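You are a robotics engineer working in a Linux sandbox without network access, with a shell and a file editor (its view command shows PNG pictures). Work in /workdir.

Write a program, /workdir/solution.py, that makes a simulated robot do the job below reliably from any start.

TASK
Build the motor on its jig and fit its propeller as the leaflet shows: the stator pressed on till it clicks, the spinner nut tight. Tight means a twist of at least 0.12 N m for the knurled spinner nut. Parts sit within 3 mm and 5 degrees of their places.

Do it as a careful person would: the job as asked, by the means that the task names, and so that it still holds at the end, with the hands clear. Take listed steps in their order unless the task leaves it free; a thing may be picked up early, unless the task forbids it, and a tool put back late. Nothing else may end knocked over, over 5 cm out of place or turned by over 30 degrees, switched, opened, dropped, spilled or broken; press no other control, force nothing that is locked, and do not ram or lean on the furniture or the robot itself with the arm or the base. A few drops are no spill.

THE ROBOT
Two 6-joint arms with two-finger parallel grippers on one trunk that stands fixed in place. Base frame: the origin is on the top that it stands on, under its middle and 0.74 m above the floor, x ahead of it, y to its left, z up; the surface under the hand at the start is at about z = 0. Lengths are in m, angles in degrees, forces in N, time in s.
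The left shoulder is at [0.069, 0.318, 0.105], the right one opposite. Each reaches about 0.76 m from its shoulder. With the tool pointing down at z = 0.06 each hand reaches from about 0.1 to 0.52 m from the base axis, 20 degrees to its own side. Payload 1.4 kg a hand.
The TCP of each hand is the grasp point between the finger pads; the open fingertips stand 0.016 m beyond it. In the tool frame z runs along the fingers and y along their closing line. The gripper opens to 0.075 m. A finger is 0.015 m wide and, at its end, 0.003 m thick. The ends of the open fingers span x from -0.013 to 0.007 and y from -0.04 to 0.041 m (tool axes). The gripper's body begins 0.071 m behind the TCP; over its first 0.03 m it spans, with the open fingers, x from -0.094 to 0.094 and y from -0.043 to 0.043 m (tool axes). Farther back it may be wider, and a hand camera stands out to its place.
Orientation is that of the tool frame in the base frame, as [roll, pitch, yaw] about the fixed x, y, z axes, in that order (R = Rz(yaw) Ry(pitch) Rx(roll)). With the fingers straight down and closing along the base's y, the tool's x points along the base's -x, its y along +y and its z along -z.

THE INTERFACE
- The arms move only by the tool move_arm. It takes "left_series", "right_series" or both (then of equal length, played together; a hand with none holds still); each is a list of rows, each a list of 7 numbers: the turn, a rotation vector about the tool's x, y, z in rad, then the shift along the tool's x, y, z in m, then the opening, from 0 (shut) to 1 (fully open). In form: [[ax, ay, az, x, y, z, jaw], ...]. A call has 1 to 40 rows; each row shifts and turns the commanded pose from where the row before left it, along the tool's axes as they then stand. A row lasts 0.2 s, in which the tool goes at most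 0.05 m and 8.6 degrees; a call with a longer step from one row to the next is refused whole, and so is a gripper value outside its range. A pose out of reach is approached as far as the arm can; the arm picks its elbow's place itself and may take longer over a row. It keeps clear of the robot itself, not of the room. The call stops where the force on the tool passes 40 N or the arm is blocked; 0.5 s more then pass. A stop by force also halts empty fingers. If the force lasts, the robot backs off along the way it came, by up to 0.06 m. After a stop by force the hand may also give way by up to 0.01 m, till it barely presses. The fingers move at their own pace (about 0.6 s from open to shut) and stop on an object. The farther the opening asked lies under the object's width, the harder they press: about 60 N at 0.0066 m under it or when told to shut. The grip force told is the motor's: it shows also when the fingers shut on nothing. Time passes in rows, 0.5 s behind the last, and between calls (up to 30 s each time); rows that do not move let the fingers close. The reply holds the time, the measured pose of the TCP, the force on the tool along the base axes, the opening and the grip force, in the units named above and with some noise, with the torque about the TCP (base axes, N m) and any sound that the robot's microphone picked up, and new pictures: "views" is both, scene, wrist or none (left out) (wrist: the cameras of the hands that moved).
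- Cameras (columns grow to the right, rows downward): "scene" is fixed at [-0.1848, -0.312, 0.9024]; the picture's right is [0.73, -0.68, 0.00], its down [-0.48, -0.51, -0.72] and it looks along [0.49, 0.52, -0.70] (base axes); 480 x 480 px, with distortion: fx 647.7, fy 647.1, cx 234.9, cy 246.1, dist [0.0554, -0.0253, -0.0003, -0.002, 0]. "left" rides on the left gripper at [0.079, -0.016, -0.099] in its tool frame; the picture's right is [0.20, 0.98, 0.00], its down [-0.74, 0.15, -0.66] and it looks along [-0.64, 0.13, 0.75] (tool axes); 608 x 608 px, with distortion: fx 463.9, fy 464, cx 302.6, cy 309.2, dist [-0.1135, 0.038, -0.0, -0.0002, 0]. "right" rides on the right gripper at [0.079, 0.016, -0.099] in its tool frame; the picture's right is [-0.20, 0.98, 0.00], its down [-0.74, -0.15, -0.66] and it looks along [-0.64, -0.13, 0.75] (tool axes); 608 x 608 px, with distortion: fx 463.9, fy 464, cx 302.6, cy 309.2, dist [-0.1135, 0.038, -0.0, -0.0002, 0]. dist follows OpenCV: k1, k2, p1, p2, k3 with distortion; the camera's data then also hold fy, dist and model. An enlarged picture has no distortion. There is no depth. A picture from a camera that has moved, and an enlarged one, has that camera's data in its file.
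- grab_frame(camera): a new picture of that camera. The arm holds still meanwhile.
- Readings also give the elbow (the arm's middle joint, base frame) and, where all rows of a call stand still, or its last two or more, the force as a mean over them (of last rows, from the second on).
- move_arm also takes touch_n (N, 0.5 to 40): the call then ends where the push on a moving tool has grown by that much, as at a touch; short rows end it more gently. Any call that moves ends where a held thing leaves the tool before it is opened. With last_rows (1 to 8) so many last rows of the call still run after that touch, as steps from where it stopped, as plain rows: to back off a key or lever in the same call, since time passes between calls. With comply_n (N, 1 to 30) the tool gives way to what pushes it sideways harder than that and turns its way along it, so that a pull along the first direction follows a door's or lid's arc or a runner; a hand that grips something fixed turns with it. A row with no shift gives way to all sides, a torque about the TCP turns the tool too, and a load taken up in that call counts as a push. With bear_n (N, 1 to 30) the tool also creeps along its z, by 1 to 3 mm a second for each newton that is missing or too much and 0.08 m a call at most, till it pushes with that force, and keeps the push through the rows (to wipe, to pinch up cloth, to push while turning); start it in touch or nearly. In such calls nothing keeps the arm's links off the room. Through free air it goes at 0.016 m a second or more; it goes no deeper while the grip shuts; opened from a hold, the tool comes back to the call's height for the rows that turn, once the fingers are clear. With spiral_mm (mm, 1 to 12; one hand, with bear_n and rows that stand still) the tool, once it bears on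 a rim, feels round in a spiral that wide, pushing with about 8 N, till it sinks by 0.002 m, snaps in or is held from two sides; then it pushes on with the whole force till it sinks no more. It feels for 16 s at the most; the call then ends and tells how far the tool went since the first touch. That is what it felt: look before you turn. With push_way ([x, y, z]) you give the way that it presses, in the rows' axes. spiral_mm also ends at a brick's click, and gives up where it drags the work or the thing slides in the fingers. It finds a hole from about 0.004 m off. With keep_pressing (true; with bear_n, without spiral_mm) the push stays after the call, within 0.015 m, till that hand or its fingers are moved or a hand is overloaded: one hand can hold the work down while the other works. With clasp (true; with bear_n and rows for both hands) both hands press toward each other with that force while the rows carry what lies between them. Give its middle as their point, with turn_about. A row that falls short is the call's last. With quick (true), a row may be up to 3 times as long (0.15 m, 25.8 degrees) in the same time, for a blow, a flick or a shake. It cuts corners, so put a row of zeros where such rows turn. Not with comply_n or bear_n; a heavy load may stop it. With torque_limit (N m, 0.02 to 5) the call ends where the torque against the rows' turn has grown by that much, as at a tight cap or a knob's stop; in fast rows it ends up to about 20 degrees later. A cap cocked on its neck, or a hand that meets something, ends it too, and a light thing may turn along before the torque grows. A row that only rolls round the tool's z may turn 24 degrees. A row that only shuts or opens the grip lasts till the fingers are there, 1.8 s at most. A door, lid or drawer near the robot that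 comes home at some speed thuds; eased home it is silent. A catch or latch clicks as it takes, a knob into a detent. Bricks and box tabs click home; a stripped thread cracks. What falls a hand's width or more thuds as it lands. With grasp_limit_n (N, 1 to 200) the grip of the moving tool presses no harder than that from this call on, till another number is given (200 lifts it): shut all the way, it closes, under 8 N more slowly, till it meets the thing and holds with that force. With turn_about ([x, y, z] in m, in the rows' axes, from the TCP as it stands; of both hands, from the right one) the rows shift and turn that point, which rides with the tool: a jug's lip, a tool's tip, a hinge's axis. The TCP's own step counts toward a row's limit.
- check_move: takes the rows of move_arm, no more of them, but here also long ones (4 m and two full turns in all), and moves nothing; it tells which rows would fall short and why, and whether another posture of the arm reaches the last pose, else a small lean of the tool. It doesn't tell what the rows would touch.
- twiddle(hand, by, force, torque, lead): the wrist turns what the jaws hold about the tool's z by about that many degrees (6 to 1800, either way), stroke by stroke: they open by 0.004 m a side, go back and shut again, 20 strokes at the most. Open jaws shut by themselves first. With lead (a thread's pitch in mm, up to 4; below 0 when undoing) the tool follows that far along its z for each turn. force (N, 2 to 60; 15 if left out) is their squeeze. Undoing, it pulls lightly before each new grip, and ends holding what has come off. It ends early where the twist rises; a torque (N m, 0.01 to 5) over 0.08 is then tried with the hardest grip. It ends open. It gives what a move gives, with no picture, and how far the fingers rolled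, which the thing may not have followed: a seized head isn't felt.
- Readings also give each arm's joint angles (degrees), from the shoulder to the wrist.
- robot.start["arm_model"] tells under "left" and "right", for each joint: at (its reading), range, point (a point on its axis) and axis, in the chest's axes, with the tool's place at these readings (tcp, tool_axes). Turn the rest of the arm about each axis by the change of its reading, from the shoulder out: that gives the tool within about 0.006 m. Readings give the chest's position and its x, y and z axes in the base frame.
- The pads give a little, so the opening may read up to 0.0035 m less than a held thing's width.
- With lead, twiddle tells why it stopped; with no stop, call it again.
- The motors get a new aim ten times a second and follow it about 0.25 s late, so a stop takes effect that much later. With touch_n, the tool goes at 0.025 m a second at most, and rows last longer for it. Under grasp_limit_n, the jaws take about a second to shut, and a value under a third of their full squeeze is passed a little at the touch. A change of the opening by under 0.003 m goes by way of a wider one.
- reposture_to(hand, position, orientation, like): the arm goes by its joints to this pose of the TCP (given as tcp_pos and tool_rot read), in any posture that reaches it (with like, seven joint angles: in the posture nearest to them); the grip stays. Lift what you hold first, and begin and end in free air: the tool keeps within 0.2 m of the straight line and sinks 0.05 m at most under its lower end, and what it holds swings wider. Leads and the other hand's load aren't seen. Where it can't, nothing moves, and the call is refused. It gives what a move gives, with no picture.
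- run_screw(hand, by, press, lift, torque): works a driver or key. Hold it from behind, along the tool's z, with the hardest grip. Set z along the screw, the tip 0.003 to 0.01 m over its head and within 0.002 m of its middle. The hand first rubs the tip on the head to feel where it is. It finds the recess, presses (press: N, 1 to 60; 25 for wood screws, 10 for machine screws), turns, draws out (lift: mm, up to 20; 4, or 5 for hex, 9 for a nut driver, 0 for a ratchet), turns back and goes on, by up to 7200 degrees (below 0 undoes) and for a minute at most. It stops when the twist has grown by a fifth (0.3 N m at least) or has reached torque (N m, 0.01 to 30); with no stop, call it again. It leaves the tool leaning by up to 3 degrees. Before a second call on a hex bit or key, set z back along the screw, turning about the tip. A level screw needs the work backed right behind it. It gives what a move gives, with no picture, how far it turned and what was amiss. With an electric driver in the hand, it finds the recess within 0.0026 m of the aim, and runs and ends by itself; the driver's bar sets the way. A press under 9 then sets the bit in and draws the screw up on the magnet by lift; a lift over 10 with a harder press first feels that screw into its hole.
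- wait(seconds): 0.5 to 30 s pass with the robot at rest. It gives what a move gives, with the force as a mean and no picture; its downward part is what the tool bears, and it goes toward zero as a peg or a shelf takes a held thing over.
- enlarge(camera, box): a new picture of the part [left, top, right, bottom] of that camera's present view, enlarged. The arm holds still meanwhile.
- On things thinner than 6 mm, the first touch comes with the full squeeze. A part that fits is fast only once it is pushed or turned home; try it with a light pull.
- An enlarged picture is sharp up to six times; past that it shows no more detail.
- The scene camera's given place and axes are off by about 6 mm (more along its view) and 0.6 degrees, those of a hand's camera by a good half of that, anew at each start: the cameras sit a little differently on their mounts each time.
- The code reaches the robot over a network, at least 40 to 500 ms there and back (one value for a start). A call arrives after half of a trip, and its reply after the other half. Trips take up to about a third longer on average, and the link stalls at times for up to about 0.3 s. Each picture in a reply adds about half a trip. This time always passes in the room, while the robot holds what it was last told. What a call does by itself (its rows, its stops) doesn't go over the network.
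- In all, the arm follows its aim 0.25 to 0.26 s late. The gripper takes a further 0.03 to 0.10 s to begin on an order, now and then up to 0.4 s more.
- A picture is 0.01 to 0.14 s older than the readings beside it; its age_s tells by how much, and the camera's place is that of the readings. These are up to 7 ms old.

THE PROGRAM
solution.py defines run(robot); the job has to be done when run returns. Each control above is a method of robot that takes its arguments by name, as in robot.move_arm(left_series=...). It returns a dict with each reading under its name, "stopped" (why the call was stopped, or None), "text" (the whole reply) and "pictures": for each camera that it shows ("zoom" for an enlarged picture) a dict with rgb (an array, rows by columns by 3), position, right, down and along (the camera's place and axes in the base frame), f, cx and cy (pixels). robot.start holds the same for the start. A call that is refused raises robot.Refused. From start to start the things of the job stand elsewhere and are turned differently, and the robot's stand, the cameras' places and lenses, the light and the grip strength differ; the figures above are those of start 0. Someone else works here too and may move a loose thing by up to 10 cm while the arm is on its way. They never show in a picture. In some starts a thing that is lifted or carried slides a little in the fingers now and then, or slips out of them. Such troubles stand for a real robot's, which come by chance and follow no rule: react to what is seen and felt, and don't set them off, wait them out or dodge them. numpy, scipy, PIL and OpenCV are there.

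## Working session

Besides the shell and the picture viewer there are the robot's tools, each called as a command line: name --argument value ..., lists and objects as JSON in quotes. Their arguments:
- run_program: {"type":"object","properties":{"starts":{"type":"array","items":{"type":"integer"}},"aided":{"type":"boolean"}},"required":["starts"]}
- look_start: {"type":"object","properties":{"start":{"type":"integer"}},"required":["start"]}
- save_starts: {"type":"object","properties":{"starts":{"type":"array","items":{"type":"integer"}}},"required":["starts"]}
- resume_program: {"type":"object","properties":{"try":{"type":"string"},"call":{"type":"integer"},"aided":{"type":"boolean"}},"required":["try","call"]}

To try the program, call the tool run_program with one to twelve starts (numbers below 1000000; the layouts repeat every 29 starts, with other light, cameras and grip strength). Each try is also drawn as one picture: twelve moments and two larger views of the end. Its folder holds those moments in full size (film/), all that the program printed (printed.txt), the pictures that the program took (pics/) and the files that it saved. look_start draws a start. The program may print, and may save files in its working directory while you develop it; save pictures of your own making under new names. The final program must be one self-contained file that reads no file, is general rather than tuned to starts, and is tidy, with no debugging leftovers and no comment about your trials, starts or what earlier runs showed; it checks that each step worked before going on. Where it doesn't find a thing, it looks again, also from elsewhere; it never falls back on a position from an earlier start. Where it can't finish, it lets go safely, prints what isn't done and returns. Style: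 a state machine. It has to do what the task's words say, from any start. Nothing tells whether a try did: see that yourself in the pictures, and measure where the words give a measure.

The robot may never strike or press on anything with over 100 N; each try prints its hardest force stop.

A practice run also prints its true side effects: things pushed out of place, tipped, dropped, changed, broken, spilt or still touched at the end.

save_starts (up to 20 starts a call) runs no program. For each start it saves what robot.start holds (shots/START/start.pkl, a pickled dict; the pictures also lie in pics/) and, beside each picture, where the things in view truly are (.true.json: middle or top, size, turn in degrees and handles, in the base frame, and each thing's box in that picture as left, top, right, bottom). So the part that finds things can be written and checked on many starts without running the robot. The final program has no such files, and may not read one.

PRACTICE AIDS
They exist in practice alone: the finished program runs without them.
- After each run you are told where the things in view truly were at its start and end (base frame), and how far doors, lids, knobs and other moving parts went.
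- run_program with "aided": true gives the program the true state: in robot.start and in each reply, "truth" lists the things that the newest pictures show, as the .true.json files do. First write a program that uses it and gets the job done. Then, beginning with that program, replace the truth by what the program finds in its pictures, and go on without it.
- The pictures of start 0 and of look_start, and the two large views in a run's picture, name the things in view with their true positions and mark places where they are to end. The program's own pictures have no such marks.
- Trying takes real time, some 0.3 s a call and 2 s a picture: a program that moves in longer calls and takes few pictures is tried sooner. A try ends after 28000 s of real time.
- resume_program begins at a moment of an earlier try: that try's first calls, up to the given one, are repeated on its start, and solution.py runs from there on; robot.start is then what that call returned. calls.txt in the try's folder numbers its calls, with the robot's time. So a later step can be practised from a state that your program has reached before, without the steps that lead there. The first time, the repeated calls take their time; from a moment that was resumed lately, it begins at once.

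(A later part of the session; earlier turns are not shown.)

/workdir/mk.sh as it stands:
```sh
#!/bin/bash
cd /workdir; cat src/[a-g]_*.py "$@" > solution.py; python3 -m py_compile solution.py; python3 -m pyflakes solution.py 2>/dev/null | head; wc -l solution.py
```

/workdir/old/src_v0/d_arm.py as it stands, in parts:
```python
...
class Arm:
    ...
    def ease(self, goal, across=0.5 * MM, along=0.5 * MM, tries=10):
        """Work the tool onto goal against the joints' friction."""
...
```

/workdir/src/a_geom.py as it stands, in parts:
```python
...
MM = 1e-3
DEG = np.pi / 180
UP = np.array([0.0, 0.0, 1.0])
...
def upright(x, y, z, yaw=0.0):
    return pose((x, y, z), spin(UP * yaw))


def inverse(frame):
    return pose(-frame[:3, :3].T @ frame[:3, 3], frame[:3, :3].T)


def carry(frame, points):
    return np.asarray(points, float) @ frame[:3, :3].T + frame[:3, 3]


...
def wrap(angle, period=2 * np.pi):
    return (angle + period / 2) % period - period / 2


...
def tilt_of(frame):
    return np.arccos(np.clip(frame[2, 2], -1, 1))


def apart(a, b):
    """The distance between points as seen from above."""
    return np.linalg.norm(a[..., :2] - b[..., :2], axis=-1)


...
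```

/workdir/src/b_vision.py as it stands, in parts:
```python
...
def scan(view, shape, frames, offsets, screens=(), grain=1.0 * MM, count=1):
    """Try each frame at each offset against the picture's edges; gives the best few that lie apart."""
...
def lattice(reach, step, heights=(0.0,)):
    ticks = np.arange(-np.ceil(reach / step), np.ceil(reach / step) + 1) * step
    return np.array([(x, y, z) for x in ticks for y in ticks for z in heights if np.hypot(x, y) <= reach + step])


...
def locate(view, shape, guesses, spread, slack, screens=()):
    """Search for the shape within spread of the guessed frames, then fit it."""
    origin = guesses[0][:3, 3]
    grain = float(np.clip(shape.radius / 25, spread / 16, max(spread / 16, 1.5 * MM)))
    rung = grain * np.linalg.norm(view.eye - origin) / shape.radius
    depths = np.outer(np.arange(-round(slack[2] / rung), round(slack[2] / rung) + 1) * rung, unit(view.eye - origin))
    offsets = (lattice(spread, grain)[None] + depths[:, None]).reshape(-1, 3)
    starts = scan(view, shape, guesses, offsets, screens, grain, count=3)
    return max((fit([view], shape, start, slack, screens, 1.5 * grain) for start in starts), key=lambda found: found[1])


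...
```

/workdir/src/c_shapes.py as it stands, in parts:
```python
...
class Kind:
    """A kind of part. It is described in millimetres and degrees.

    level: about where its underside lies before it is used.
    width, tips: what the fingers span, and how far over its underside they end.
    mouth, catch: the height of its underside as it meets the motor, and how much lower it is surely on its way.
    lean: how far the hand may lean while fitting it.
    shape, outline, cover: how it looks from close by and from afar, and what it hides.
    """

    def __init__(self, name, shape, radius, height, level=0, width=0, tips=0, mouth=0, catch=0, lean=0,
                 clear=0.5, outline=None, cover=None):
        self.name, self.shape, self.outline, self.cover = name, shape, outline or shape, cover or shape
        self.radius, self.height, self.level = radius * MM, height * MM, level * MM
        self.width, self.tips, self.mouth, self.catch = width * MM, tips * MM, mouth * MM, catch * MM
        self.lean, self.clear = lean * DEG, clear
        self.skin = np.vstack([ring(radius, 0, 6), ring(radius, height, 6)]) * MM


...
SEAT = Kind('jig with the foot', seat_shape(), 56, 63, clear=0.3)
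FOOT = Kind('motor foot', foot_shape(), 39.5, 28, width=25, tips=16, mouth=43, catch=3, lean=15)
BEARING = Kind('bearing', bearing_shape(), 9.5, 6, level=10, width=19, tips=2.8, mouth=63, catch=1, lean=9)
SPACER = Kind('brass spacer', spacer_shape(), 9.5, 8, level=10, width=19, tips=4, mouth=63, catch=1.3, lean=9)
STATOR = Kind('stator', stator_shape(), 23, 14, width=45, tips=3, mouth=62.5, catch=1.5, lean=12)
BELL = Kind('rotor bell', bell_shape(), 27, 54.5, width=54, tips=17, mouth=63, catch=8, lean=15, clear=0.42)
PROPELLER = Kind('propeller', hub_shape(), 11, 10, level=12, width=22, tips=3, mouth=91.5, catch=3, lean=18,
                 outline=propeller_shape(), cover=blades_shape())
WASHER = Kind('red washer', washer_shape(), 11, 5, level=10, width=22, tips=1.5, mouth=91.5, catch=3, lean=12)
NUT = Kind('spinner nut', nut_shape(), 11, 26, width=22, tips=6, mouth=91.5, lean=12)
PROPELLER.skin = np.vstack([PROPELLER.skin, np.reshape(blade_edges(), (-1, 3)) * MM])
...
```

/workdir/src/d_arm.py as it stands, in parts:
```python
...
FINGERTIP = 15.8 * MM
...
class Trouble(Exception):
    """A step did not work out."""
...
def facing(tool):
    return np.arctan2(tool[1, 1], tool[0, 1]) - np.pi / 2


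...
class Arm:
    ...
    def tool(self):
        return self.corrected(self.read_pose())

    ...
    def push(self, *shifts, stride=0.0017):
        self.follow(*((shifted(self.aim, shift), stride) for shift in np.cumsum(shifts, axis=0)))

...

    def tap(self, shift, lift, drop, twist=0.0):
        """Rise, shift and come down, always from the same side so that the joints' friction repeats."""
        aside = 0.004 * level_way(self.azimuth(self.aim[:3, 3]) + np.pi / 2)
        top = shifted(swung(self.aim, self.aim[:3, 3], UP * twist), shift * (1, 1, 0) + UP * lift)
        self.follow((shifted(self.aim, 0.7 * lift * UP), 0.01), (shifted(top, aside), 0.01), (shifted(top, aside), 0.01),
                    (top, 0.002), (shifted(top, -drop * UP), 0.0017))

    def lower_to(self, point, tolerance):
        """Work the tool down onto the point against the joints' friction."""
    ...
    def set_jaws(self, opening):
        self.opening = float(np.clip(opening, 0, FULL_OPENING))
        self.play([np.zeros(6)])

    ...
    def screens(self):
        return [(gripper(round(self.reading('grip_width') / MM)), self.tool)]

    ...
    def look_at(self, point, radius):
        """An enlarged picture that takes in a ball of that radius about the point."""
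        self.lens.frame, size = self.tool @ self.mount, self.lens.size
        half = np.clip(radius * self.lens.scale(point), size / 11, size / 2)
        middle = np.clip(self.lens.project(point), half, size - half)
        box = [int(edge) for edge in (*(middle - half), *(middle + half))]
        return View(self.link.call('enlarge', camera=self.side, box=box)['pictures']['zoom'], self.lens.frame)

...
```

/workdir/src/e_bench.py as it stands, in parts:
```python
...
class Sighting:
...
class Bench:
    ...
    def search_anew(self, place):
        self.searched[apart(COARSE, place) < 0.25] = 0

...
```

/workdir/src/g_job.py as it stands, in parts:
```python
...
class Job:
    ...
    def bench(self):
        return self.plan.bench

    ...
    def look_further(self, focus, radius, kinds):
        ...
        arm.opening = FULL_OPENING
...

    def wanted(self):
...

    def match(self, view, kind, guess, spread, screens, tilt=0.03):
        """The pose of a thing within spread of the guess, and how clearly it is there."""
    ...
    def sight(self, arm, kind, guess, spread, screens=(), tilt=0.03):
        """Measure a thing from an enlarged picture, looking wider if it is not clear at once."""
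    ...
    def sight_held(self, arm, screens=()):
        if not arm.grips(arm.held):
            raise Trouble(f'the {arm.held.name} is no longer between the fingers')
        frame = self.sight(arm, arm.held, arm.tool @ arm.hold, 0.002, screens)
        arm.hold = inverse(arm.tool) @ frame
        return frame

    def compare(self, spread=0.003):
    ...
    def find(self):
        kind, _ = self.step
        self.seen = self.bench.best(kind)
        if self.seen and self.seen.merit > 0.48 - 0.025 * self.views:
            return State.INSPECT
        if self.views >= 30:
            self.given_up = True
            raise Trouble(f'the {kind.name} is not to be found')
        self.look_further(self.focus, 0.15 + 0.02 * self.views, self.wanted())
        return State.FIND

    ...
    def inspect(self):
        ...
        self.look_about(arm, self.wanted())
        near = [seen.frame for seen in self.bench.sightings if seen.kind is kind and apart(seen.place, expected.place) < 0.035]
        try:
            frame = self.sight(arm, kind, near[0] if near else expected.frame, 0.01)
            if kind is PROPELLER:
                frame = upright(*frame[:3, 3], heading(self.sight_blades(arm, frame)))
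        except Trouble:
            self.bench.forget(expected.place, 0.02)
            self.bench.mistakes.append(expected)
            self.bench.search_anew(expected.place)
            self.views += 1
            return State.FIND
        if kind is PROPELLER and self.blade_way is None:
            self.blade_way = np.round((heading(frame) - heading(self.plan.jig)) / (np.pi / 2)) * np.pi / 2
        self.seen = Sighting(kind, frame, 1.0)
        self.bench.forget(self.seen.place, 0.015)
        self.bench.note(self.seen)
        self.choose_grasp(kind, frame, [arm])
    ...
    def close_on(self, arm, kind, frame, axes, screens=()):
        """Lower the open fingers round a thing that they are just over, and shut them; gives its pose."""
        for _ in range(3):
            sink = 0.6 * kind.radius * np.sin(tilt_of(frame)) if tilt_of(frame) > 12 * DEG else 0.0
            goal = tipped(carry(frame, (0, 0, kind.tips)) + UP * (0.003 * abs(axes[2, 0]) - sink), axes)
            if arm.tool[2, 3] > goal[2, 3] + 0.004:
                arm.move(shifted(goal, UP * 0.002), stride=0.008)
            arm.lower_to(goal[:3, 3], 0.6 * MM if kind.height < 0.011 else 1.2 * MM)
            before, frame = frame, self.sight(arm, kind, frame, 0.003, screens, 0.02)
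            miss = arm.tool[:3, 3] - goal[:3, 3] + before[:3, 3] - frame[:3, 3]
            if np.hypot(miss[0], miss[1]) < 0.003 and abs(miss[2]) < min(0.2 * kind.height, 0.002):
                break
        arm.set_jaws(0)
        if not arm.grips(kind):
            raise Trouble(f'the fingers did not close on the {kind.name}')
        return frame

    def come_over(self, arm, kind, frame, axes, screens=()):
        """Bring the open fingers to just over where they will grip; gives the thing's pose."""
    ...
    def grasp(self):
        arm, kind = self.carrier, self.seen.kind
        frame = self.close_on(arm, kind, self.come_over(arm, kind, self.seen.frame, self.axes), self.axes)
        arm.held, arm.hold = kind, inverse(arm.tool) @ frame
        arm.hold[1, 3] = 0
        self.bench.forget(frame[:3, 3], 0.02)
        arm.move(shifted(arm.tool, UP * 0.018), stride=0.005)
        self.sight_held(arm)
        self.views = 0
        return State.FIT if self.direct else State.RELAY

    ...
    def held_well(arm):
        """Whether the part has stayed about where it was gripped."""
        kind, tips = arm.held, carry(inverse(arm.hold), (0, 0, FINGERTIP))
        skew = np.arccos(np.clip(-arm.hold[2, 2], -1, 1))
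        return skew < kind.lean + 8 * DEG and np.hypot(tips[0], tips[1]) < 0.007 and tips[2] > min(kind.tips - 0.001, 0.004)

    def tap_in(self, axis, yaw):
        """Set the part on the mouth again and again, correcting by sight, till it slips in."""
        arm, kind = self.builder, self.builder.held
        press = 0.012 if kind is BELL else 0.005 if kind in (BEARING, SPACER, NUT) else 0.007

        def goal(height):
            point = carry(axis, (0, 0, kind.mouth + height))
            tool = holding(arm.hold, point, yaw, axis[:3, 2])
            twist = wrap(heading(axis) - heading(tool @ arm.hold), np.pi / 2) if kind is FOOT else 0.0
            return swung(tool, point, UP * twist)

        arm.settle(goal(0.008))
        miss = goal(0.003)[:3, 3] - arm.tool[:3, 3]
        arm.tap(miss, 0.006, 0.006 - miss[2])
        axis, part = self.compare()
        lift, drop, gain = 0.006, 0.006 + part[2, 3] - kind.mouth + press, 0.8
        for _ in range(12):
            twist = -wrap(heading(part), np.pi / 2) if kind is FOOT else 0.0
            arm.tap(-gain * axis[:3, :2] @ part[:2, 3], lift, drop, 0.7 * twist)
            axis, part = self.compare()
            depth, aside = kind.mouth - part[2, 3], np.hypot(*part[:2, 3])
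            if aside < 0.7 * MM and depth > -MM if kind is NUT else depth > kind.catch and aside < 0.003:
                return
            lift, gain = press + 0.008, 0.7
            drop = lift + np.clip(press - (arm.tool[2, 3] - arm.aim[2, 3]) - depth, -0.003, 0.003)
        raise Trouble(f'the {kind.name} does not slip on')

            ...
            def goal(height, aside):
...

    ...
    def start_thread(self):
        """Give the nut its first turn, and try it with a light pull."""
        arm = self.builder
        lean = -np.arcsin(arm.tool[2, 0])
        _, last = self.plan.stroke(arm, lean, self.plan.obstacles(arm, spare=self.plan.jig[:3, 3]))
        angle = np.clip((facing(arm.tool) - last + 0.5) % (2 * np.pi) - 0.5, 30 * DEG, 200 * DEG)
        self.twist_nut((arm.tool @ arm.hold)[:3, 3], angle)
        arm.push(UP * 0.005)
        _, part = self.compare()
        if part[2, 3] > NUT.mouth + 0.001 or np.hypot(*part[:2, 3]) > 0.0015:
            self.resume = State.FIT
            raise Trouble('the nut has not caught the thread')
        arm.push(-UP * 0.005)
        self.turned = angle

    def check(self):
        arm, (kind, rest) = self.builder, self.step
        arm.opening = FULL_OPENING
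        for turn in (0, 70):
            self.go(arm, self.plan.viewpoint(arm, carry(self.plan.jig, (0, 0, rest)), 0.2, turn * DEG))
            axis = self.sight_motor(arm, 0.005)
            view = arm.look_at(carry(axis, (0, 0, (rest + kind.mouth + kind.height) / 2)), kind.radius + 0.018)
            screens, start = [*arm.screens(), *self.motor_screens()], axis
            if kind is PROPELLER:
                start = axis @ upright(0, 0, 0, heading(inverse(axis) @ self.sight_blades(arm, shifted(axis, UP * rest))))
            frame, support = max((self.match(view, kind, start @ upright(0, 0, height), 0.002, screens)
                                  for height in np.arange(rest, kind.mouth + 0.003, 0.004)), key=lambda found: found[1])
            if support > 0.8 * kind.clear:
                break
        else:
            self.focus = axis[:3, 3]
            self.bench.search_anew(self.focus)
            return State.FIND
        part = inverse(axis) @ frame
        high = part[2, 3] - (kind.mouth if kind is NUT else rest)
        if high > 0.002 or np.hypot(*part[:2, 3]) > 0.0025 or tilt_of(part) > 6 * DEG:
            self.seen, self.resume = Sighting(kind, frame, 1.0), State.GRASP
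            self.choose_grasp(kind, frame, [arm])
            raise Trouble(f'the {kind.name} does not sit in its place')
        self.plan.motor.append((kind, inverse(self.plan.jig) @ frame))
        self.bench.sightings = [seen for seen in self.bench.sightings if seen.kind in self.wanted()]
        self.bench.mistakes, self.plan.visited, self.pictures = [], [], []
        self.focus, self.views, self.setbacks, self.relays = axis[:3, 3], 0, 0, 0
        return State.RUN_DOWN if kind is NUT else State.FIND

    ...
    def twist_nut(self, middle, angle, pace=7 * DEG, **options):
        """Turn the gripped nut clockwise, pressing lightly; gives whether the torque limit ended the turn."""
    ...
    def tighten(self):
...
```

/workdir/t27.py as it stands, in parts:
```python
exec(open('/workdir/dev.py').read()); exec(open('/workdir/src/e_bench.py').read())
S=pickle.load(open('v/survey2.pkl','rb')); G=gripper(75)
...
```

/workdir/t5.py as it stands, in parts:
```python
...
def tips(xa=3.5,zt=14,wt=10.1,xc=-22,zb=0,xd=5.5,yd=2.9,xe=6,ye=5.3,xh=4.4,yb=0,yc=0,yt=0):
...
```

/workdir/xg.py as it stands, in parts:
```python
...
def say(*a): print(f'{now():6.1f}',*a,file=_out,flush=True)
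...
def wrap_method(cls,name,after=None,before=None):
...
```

View /workdir/v/m.png

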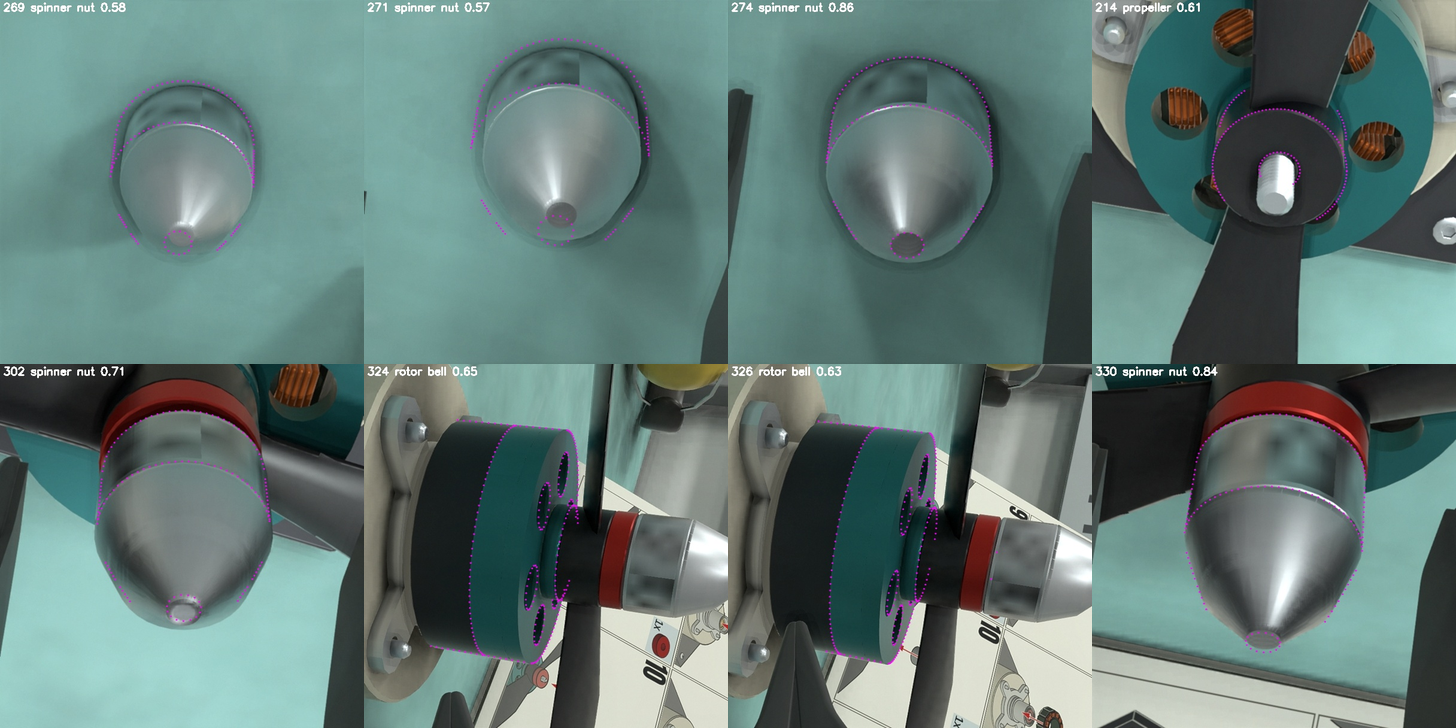

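```bash
cd /workdir && python3 - <<'E'
def sub(p,a,b,n=1):
    s=open(p).read(); assert s.count(a)>=1,(p,a); assert n==0 or s.count(a)==n,(p,a,s.count(a)); open(p,'w').write(s.replace(a,b))
B,C,D,E,F,G=['src/'+n for n in ('b_vision.py','c_shapes.py','d_arm.py','e_bench.py','f_plan.py','g_job.py')]
sub(B,'''    offsets = (lattice(spread, grain)[None] + depths[:, None]).reshape(-1, 3)
    starts = scan(view, shape, guesses, offsets, screens, grain, count=3)
''','''    count = 3 if len(depths) == 1 else 2 if len(depths) == 3 else 1
    starts = [start for depth in depths for start in scan(view, shape, guesses, lattice(spread, grain) + depth, screens, grain, count)]
''')
sub(C,'''    width, tips: what the fingers span, and how far over its underside they end.
''','''    width, tips: what the fingers span, and the range of heights over its underside at which they may end.
''')
sub(C,"width=0, tips=0, mouth","width=0, tips=(0, 0), mouth")
sub(C,'''        self.width, self.tips, self.mouth, self.catch = width * MM, tips * MM, mouth * MM, catch * MM
''','''        self.width, self.tips, self.leeway = width * MM, np.mean(tips) * MM, np.ptp(tips) / 2 * MM
        self.mouth, self.catch = mouth * MM, catch * MM
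''')
sub(C,"width=25, tips=16,","width=25, tips=(12, 20),")
sub(C,"width=19, tips=2.8,","width=19, tips=(1.7, 3.7),")
sub(C,"width=19, tips=4,","width=19, tips=(2.2, 5.6),")
sub(C,"width=45, tips=3,","width=45, tips=(0, 7),")
sub(C,"width=54, tips=17,","width=54, tips=(12, 22),")
sub(C,"width=22, tips=3, mouth=91.5, catch=3, lean=18","width=22, tips=(0, 7), mouth=91.5, catch=4.5, lean=18")
sub(C,"width=22, tips=1.5,","width=22, tips=(0, 2.8),")
sub(C,"width=22, tips=6, mouth=91.5, lean=12)","width=22, tips=(2.5, 9.5), mouth=91.5, lean=12, clear=0.62)")
sub(G,'''        frame = self.sight(arm, arm.held, arm.tool @ arm.hold, 0.002, screens)
        arm.hold = inverse(arm.tool) @ frame
        return frame
''','''        kind, frame = arm.held, arm.tool @ arm.hold
        for spread in (0.002, 0.008):
            view = arm.look_at(carry(frame, (0, 0, kind.height / 2)), np.hypot(kind.radius, kind.height / 2) + spread + 0.002)
            found, support = self.match(view, kind, frame, spread, [*arm.screens(), *screens])
            if support > kind.clear or support > 0.6 * kind.clear and np.linalg.norm(found[:3, 3] - frame[:3, 3]) < 0.002:
                frame = found if support > kind.clear else frame
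                arm.hold = inverse(arm.tool) @ frame
                return frame
        raise Trouble(f'the {kind.name} is not to be seen between the fingers')
''')
sub(G,'''            self.bench.mistakes.append(expected)
''','''            self.bench.mistakes.append(Sighting(kind, expected.frame, min(expected.merit, 0.55)))
''')
sub(G,'''        self.look_further(self.focus, 0.15 + 0.02 * self.views, self.wanted())
''','''        if self.views % 10 == 9:
            self.bench.mistakes, self.plan.visited = [], []
            self.bench.search_anew(self.focus)
        self.look_further(self.focus, 0.15 + 0.02 * self.views, self.wanted())
''')
sub(G,'''            arm.lower_to(goal[:3, 3], 0.6 * MM if kind.height < 0.011 else 1.2 * MM)
''','''            arm.lower_to(goal[:3, 3], 0.45 * kind.leeway + 0.15 * MM)
''')
sub(G,'''abs(miss[2]) < min(0.2 * kind.height, 0.002):
                break
''','''abs(miss[2]) < 0.6 * kind.leeway + 0.3 * MM:
                break
        arm.ease()
''')
sub(D,'''    def tap(self''','''    def ease(self):
        """After a descent, take the weight off the joints' friction, so that a jolt won't let the tool sink."""
        self.push(UP * 0.007 * apart(self.tool[:3, 3], self.base), stride=0.005)

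    def tap(self''')
sub(G,'''        frame = self.close_on(arm, kind, self.come_over(arm, kind, self.seen.frame, self.axes), self.axes)
        arm.held, arm.hold = kind, inverse(arm.tool) @ frame
        arm.hold[1, 3] = 0
''','''        frame = self.come_over(arm, kind, self.seen.frame, self.axes)
        for last in (False, False, True):
            frame = self.close_on(arm, kind, frame, self.axes)
            hold = inverse(arm.tool) @ frame
            hold[1, 3] = 0
            frame = arm.tool @ hold
            if last or tilt_of(frame) > 12 * DEG or abs(carry(inverse(hold), (0, 0, FINGERTIP))[2] - kind.tips) < kind.leeway:
                break
            arm.set_jaws(kind.width + 0.02)
        arm.held, arm.hold = kind, hold
''')
sub(G,'''        return skew < kind.lean + 8 * DEG and np.hypot(tips[0], tips[1]) < 0.007 and tips[2] > min(kind.tips - 0.001, 0.004)
''','''        lowest = kind.catch + 0.2 * MM if kind in (BEARING, SPACER) else kind.tips - kind.leeway - 0.004
        return skew < kind.lean + 8 * DEG and np.hypot(tips[0], tips[1]) < 0.007 and lowest < tips[2] < kind.tips + 0.006
''')
sub(G,"aside < 0.7 * MM and depth > -MM if kind is NUT","aside < 0.7 * MM and depth > -0.002 if kind is NUT")
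sub(G,'''        if part[2, 3] > NUT.mouth + 0.001 or''','''        if part[2, 3] > NUT.mouth + 0.002 or''')
sub(G,'''            frame, support = max((self.match(view, kind, start @ upright(0, 0, height), 0.002, screens)
                                  for height in np.arange(rest, kind.mouth + 0.003, 0.004)), key=lambda found: found[1])
''','''            fits = [self.match(view, kind, start @ upright(0, 0, height), 0.002, screens)
                    for height in np.arange(rest, kind.mouth + 0.003, 0.005)]
            frame, support = max(fits, key=lambda found: found[1] + 0.15 * self.in_place(inverse(axis) @ found[0]))
''')
sub(G,'''        part = inverse(axis) @ frame
        high = part[2, 3] - (kind.mouth if kind is NUT else rest)
        if high > 0.002 or np.hypot(*part[:2, 3]) > 0.0025 or tilt_of(part) > 6 * DEG:
''','''        if not self.in_place(inverse(axis) @ frame):
''')
sub(G,'''    def check(self):
''','''    def in_place(self, part):
        """Whether the step's part is home at that pose on the motor; the nut only has to stand on its thread."""
        kind, rest = self.step
        high = part[2, 3] - (kind.mouth if kind is NUT else rest)
        return high < (0.004 if kind is PROPELLER else 0.0025) and np.hypot(*part[:2, 3]) < 0.003 and tilt_of(part) < 6 * DEG

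    def check(self):
''')
E
cat >> xg.py <<'E'
def _align(self):
    # dev only: measure how the nut holds
    if not getattr(self,'probed',0) and PROBE:
        self.probed=1; arm=self.builder
        def bell():
            v=self.helper.look_at(carry(self.helper.tool,(0,0,0.04)),0.05); g=self.plan.jig@dict(self.plan.motor)[BELL]
            f,s=self.match(v,BELL,g,0.01,[*self.helper.screens()])
        bell()
        for lim in (0.08,0.12,0.16,0.2):
            fr=self.plan.jig@dict(self.plan.motor)[NUT]; arm.set_jaws(0); b=facing(arm.tool)
            st=self.twist_nut((arm.tool@np.r_[(inverse(arm.tool)@fr)[0,3],0,0.02,1])[:3],-16*DEG,pace=1*DEG,torque_limit=lim)
            say('   UNDO',lim,st,round(wrap(facing(arm.tool)-b)/DEG,1)); bell()
            if not st: break
        arm.set_jaws(0.042)
        self.tighten(); bell()
PROBE=1
wrap_method(Job,'align',before=_align)
E
./mk.sh xg.py; python3 t13.py 2>/dev/null | head -30
```

```text
2178 solution.py
0 jig(0.33,0.30) a0 27/66 foot(0.28,0.70)46/102 bear 44/96 bear 37/87 stat(0.22,0.23)17/55 bell(0.29,0.45)28/79 prop 42/47 wash 35/82 nut(0.47,0.10)45/57
1 jig(0.28,-0.10) a0 46/30 foot(0.03,0.14)17/44 bear 27/57 bear 32/48 stat(0.24,0.12)25/46 bell(0.15,-0.11)42/21 prop 73/29 wash 35/44 nut(0.21,-0.39)70/17 leaf(0.49,-0.17)64/45
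2 jig(0.33,-0.05) a0 44/37 foot(0.17,0.05)27/37 bear 31/64 bear 34/55 stat(0.35,0.05)38/46 bell(0.51,-0.26)71/45 prop 70/33 wash 36/51 nut(0.25,-0.15)49/24 leaf(0.60,0.07)59/66
3 jig(0.28,0.25) a0 22/59 foot(0.12,0.58)29/88 bear 36/89 bear 30/80 stat(0.41,0.56)43/92 bell(0.40,0.17)36/58 prop 42/39 wash 28/75 nut(0.39,0.23)34/63
4 jig(0.33,-0.05) a0 44/37 foot(0.24,0.07)29/42 bear 31/63t38 bear 35/53 stat(0.16,-0.21)52/13 bell(0.47,-0.06)55/47 prop 70/33 wash 36/51 nut(0.34,-0.16)54/31 leaf(0.65,-0.06)69/63
5 jig(0.33,0.05) a0 37/44 foot(0.14,0.16)16/47 bear 31/73 bear 31/64 stat(0.19,-0.04)37/29 bell(0.30,0.18)27/54 prop 61/34 wash 32/59 nut(0.34,-0.32)68/28 leaf(0.61,0.06)60/66
6 jig(0.28,-0.10) a0 46/30 foot(0.02,0.12)18/42 bear 27/57 bear 32/48 stat(0.13,-0.02)33/29 bell(0.25,-0.24)57/20 prop 73/29 wash 35/44 nut(0.35,-0.21)59/30 leaf(0.56,-0.01)59/57
7 jig(0.33,0.10) a0 33/48 foot(0.15,0.12)20/43 bear 33/78 bear 31/68 stat(0.43,0.07)44/52 bell(0.53,-0.20)69/48 prop 57/35 wash 31/64 nut(0.40,-0.00)46/45 leaf(0.60,0.16)56/71
8 jig(0.33,-0.15) a0 52/31 foot(0.21,0.11)24/44 bear 34/56 bear 38/48 stat(0.17,-0.21)53/14 bell(0.45,-0.09)55/44 prop 79/35 wash 43/43 leaf(0.64,-0.20)76/58
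9 jig(0.23,0.20) a0 20/53 foot(0.12,0.51)22/81 bear 30/84 bear 23/74 stat(0.28,0.62)39/95 bell(0.35,-0.01)43/41 prop 43/32 wash 22/69 nut(0.28,0.09)31/45 leaf(0.50,0.33)44/77
10 jig(0.33,-0.15) a0 52/31 foot(0.28,-0.03)39/35 bear 34/56 bear 39/47 stat(0.16,-0.03)34/29 bell(0.17,-0.14)45/19 prop 79/35 wash 43/43 nut(0.16,-0.49)80/22 leaf(0.55,-0.19)69/51
11 jig(0.33,0.05) a0 37/44 foot(0.20,0.12)22/44 bear 31/73 bear 31/64 stat(0.18,-0.07)39/26 bell(0.23,-0.26)58/17 prop 61/34 wash 32/59 nut(0.33,-0.16)53/30 leaf(0.58,0.01)60/61
12 jig(0.33,0.20) a0 29/57 foot(0.23,0.57)32/89 bear 37/87 bear 33/77 stat(0.23,0.31)17/64 bell(0.45,-0.01)49/48 prop 49/40 wash 31/73 nut(0.19,-0.04)37/29 leaf(0.60,0.16)56/71
13 jig(0.34,0.09) a-45 35/48 foot(0.42,0.40)37/79 bear 53/78 bear 46/68 stat(0.32,0.22)27/59 bell(0.39,0.17)36/58 prop 47/20 wash 44/63 nut(0.10,0.07)23/37 leaf(0.43,-0.16)59/40
14 jig(0.33,-0.05) a0 44/37 foot(0.25,0.18)22/52 bear 31/63t34 bear 34/55 stat(0.42,-0.13)56/40 bell(0.19,-0.05)37/28 prop 70/33 wash 36/51 nut(0.34,-0.20)57/30 leaf(0.56,-0.12)65/54
15 jig(0.28,0.20) a0 24/55 foot(0.16,0.48)21/78 bear 33/85 bear 28/75 stat(0.14,0.38)11/68 bell(0.10,-0.03)33/27 prop 46/36 wash 26/71 nut(0.40,0.11)39/53 leaf(0.56,0.10)53/64
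16 jig(0.33,-0.05) a0 44/37 foot(0.17,-0.05)37/27 bear 31/64 bear 34/55 bell(0.46,-0.24)67/40 prop 70/33 wash 36/51 nut(0.23,-0.15)48/23 leaf(0.62,0.06)61/66
17 jig(0.33,0.05) a0 37/44 foot(0.20,0.16)20/48 bear 31/73 bear 31/64 stat(0.28,-0.05)41/33 bell(0.14,-0.01)32/30 prop 61/34 wash 32/61t30 nut(0.23,-0.29)62/17 leaf(0.58,0.02)59/61
18 jig(0.33,0.25) a0 27/61 foot(0.10,0.56)27/86 bear 41/92 bear 35/83 stat(0.19,0.21)16/53 bell(0.18,0.07)26/39 prop 46/43 wash 33/77 nut(0.45,0.12)43/57
19 jig(0.28,0.25) a0 22/59 foot(0.42,0.49)41/87 bear 37/90 bear 30/80 stat(0.16,0.45)18/76 bell(0.41,0.27)35/67 prop 42/39 wash 29/77t27 nut(0.19,-0.07)39/27
```

run_program --starts '[1,4,5,13,14,8]'

```text
start 1: the program ran to its end; ended at 101 s after 77 calls; force stops 0; side effects: none; picture: runs/023_start1/film.png
truly, at the start (base frame, m): motor foot middle [0.025, 0.136, 0.014], turned 79.0 degrees; ball bearing middle [0.318, 0.213, 0.017], turned -90.0 degrees; ball bearing middle [0.318, 0.109, 0.017], turned -90.0 degrees; brass spacer middle [0.318, 0.161, 0.018], turned -90.0 degrees; rotor bell middle [0.155, -0.113, 0.027], turned -108.0 degrees; black propeller middle [0.338, -0.37, 0.019], turned -90.0 degrees; red washer middle [0.318, 0.057, 0.017], turned -90.0 degrees; copper wound stator middle [0.241, 0.122, 0.007], turned 48.0 degrees; knurled spinner nut middle [0.21, -0.388, 0.013], turned 107.0 degrees; leaflet middle [0.493, -0.169, 0.133], turned -84.0 degrees; ear defenders middle [0.568, 0.38, 0.041], turned -70.0 degrees; sticky notes middle [0.608, -0.57, 0.005], turned -78.0 degrees
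truly, at the end (base frame, m): motor foot middle [0.025, 0.136, 0.014], turned 79.0 degrees; ball bearing middle [0.318, 0.213, 0.017], turned -90.0 degrees; ball bearing middle [0.318, 0.109, 0.017], turned -90.0 degrees; brass spacer middle [0.318, 0.161, 0.018], turned -90.0 degrees; rotor bell middle [0.155, -0.113, 0.027], turned -108.0 degrees; black propeller middle [0.338, -0.37, 0.019], turned -90.0 degrees; red washer middle [0.318, 0.057, 0.017], turned -90.0 degrees; copper wound stator middle [0.241, 0.122, 0.007], turned 48.0 degrees; knurled spinner nut middle [0.21, -0.388, 0.013], turned 107.0 degrees; leaflet middle [0.493, -0.169, 0.133], turned -84.0 degrees
GAUGE: the jig is not to be seen where it should be
GAUGE: the jig is not to be seen where it should be
GAUGE: the jig is not to be seen where it should be
GAUGE: the jig is not to be seen where it should be
GAUGE: the jig is not to be seen where it should be
GAUGE: the jig is not to be seen where it should be
GAUGE: the jig is not to be seen where it should be
Not done: fit the motor foot, fit the bearing, fit the brass spacer, fit the bearing, fit the stator, fit the rotor bell, fit the propeller, fit the red washer, fit the spinner nut, tighten the nut, set the propeller square

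start 4: the program ran to its end; ended at 2322 s after 1919 calls; force stops 0; side effects: none; picture: runs/023_start4/film.png
truly, at the start (base frame, m): motor foot middle [0.244, 0.074, 0.014], turned -68.0 degrees; ball bearing middle [0.367, 0.251, 0.013], turned -86.0 degrees; ball bearing middle [0.37, 0.133, 0.008], turned -95.0 degrees; brass spacer middle [0.368, 0.211, 0.018], turned -90.0 degrees; rotor bell middle [0.467, -0.064, 0.027], turned -98.0 degrees; black propeller middle [0.388, -0.32, 0.019], turned -90.0 degrees; red washer middle [0.368, 0.107, 0.017], turned -90.0 degrees; copper wound stator middle [0.158, -0.208, 0.007], turned -121.0 degrees; knurled spinner nut middle [0.338, -0.16, 0.013], turned -89.0 degrees; ear defenders middle [0.618, 0.43, 0.041], turned -70.0 degrees; leaflet middle [0.647, -0.059, 0.133], turned -90.0 degrees
truly, at the end (base frame, m): motor foot middle [0.328, -0.05, 0.049], turned -90.0 degrees; rotor bell middle [0.329, -0.051, 0.064], turned -93.0 degrees; black propeller middle [0.328, -0.051, 0.077], turned 53.0 degrees; red washer middle [0.328, -0.051, 0.084], turned 149.0 degrees; copper wound stator middle [0.328, -0.05, 0.053], turned -73.0 degrees; knurled spinner nut middle [0.329, -0.051, 0.1], turned 15.0 degrees; ear defenders middle [0.618, 0.43, 0.041], turned -70.0 degrees
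GRASP: the motor foot is not to be seen where it should be
RELAY: the bearing cannot be taken so that it can be fitted
RELAY: the bearing cannot be taken so that it can be fitted
RELAY: the bearing cannot be taken so that it can be fitted
RELAY: the bearing cannot be taken so that it can be fitted
RELAY: the brass spacer cannot be taken so that it can be fitted
RELAY: the brass spacer cannot be taken so that it can be fitted
RELAY: the brass spacer cannot be taken so that it can be fitted
RELAY: the brass spacer cannot be taken so that it can be fitted
RELAY: the bearing cannot be taken so that it can be fitted
RELAY: the bearing cannot be taken so that it can be fitted
RELAY: the bearing cannot be taken so that it can be fitted
RELAY: the bearing cannot be taken so that it can be fitted
RELAY: the bearing cannot be taken so that it can be fitted
RELAY: the red washer cannot be taken so that it can be fitted
RELAY: the red washer cannot be taken so that it can be fitted
RELAY: the red washer cannot be taken so that it can be fitted
RELAY: the red washer cannot be taken so that it can be fitted
RELAY: the red washer cannot be taken so that it can be fitted
TIGHTEN: the nut does not come tight
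BRACE: the jig with the foot is not to be seen where it should be
BRACE: there is no room to turn the nut
BRACE: there is no room to turn the nut
BRACE: there is no room to turn the nut
BRACE: there is no room to turn the nut
BRACE: there is no room to turn the nut
Not done: tighten the nut, set the propeller square

start 5: the program ran to its end; ended at 2317 s after 1456 calls; force stops 0; side effects: none; picture: runs/023_start5/film.png
truly, at the start (base frame, m): motor foot middle [0.143, 0.161, 0.014], turned -26.0 degrees; ball bearing middle [0.368, 0.363, 0.017], turned -90.0 degrees; ball bearing middle [0.368, 0.259, 0.017], turned -90.0 degrees; brass spacer middle [0.366, 0.326, 0.013], turned -94.0 degrees; rotor bell middle [0.298, 0.182, 0.027], turned 9.0 degrees; black propeller middle [0.388, -0.22, 0.019], turned -90.0 degrees; red washer middle [0.368, 0.207, 0.017], turned -90.0 degrees; copper wound stator middle [0.19, -0.045, 0.007], turned 107.0 degrees; knurled spinner nut middle [0.343, -0.317, 0.013], turned 21.0 degrees; ear defenders middle [0.618, 0.53, 0.041], turned -70.0 degrees; leaflet middle [0.614, 0.064, 0.133], turned -96.0 degrees; sticky notes middle [0.658, -0.42, 0.005], turned -78.0 degrees
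truly, at the end (base frame, m): motor foot middle [0.328, 0.05, 0.049], turned 0.0 degrees; rotor bell middle [0.327, 0.05, 0.064], turned 130.0 degrees; black propeller middle [0.327, 0.05, 0.077], turned -88.0 degrees; red washer middle [0.327, 0.05, 0.084], turned 92.0 degrees; copper wound stator middle [0.328, 0.05, 0.053], turned 134.0 degrees; knurled spinner nut middle [0.327, 0.05, 0.1], turned -39.0 degrees; ear defenders middle [0.618, 0.53, 0.041], turned -70.0 degrees
RELAY: the propeller cannot be taken so that it can be fitted
RELAY: the propeller cannot be taken so that it can be fitted
RELAY: the propeller cannot be taken so that it can be fitted
RELAY: the propeller cannot be taken so that it can be fitted
RELAY: the spinner nut cannot be taken so that it can be fitted
RELAY: the spinner nut cannot be taken so that it can be fitted
RELAY: the spinner nut cannot be taken so that it can be fitted
The motor is built and its nut is tight.

start 13: the program ran to its end; ended at 1376 s after 1007 calls; force stops 0; side effects: none; picture: runs/023_start13/film.png
truly, at the start (base frame, m): motor foot middle [0.417, 0.4, 0.014], turned 135.0 degrees; ball bearing middle [0.588, 0.279, 0.017], turned -135.0 degrees; ball bearing middle [0.514, 0.206, 0.017], turned -135.0 degrees; brass spacer middle [0.551, 0.243, 0.018], turned -135.0 degrees; rotor bell middle [0.392, 0.171, 0.027], turned -44.0 degrees; black propeller middle [0.19, -0.147, 0.019], turned -135.0 degrees; red washer middle [0.477, 0.169, 0.017], turned -135.0 degrees; copper wound stator middle [0.323, 0.223, 0.007], turned 34.0 degrees; knurled spinner nut middle [0.1, 0.07, 0.013], turned 116.0 degrees; leaflet middle [0.432, -0.164, 0.133], turned -122.0 degrees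; sticky notes middle [0.239, -0.479, 0.005], turned -123.0 degrees
truly, at the end (base frame, m): motor foot middle [0.338, 0.086, 0.049], turned 135.0 degrees; rotor bell middle [0.338, 0.087, 0.064], turned 7.0 degrees; black propeller middle [0.338, 0.087, 0.077], turned -134.0 degrees; red washer middle [0.338, 0.087, 0.084], turned -111.0 degrees; copper wound stator middle [0.338, 0.086, 0.053], turned 34.0 degrees; knurled spinner nut middle [0.338, 0.087, 0.1], turned -91.0 degrees; sticky notes middle [0.239, -0.479, 0.005], turned -123.0 degrees; leaflet middle [0.432, -0.164, 0.133], turned -122.0 degrees
GRASP: the fingers did not close on the bearing
GRASP: the fingers did not close on the bearing
The motor is built and its nut is tight.

start 14: the program ran to its end; ended at 2522 s after 2012 calls; force stops 0; side effects: none; picture: runs/023_start14/film.png
truly, at the start (base frame, m): motor foot middle [0.247, 0.181, 0.014], turned 178.0 degrees; ball bearing middle [0.37, 0.25, 0.012], turned -89.0 degrees; ball bearing middle [0.368, 0.159, 0.017], turned -90.0 degrees; brass spacer middle [0.368, 0.211, 0.018], turned -90.0 degrees; rotor bell middle [0.188, -0.051, 0.027], turned -176.0 degrees; black propeller middle [0.388, -0.32, 0.019], turned -90.0 degrees; red washer middle [0.368, 0.107, 0.017], turned -90.0 degrees; copper wound stator middle [0.42, -0.133, 0.007], turned -81.0 degrees; knurled spinner nut middle [0.339, -0.201, 0.013], turned 162.0 degrees; ear defenders middle [0.618, 0.43, 0.041], turned -70.0 degrees; leaflet middle [0.564, -0.116, 0.133], turned -90.0 degrees; sticky notes middle [0.658, -0.52, 0.005], turned -78.0 degrees
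truly, at the end (base frame, m): motor foot middle [0.328, -0.05, 0.049], turned -180.0 degrees; rotor bell middle [0.329, -0.051, 0.064], turned -166.0 degrees; black propeller middle [0.329, -0.051, 0.077], turned 90.0 degrees; red washer middle [0.329, -0.051, 0.084], turned 120.0 degrees; copper wound stator middle [0.328, -0.05, 0.053], turned -42.0 degrees; knurled spinner nut middle [0.329, -0.051, 0.1], turned -45.0 degrees; leaflet middle [0.564, -0.116, 0.133], turned -90.0 degrees
RELAY: the bearing cannot be taken so that it can be fitted
RELAY: the bearing cannot be taken so that it can be fitted
RELAY: the bearing cannot be taken so that it can be fitted
RELAY: the bearing cannot be taken so that it can be fitted
RELAY: the brass spacer cannot be taken so that it can be fitted
RELAY: the brass spacer cannot be taken so that it can be fitted
RELAY: the brass spacer cannot be taken so that it can be fitted
RELAY: the brass spacer cannot be taken so that it can be fitted
GRASP: the bearing is not to be seen where it should be
RELAY: the bearing cannot be taken so that it can be fitted
RELAY: the bearing cannot be taken so that it can be fitted
RELAY: the bearing cannot be taken so that it can be fitted
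RELAY: the bearing cannot be taken so that it can be fitted
RELAY: the red washer cannot be taken so that it can be fitted
RELAY: the red washer cannot be taken so that it can be fitted
RELAY: the red washer cannot be taken so that it can be fitted
RELAY: the red washer cannot be taken so that it can be fitted
The motor is built and its nut is tight.

start 8: the program ran to its end; ended at 2120 s after 1709 calls; force stops 0; side effects: none; picture: runs/023_start8/film.png
truly, at the start (base frame, m): motor foot middle [0.211, 0.111, 0.014], turned 101.0 degrees; ball bearing middle [0.368, 0.163, 0.017], turned -90.0 degrees; ball bearing middle [0.365, 0.075, 0.008], turned -92.0 degrees; brass spacer middle [0.368, 0.111, 0.018], turned -90.0 degrees; rotor bell middle [0.447, -0.086, 0.027], turned -133.0 degrees; black propeller middle [0.388, -0.42, 0.019], turned -90.0 degrees; red washer middle [0.368, 0.007, 0.017], turned -90.0 degrees; copper wound stator middle [0.165, -0.215, 0.007], turned -2.0 degrees; ear defenders middle [0.618, 0.33, 0.041], turned -70.0 degrees; leaflet middle [0.635, -0.195, 0.133], turned -81.0 degrees; sticky notes middle [0.658, -0.62, 0.005], turned -78.0 degrees
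truly, at the end (base frame, m): motor foot middle [0.328, -0.15, 0.049], turned 90.0 degrees; ball bearing middle [0.328, -0.15, 0.06], turned 158.0 degrees; rotor bell middle [0.328, -0.15, 0.064], turned -8.0 degrees; black propeller middle [0.328, -0.15, 0.077], turned -89.0 degrees; red washer middle [0.328, -0.15, 0.084], turned 16.0 degrees; copper wound stator middle [0.328, -0.15, 0.053], turned 40.0 degrees; knurled spinner nut middle [0.328, -0.15, 0.1], turned 20.0 degrees; leaflet middle [0.635, -0.195, 0.133], turned -81.0 degrees
RELAY: the bearing cannot be taken so that it can be fitted
RELAY: the bearing cannot be taken so that it can be fitted
RELAY: the bearing cannot be taken so that it can be fitted
RELAY: the bearing cannot be taken so that it can be fitted
RELAY: the brass spacer cannot be taken so that it can be fitted
RELAY: the brass spacer cannot be taken so that it can be fitted
RELAY: the brass spacer cannot be taken so that it can be fitted
RELAY: the bearing cannot be taken so that it can be fitted
RELAY: the bearing cannot be taken so that it can be fitted
RELAY: the bearing cannot be taken so that it can be fitted
RELAY: the bearing cannot be taken so that it can be fitted
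FIT: the propeller does not slip on
GRASP: the fingers did not close on the red washer
TIGHTEN: the nut does not come tight
ALIGN: the right arm was stopped: stopped in row 1 (right hand): the held thing left the tool; the commanded pose is now the measured one
The motor is built and its nut is tight.
```

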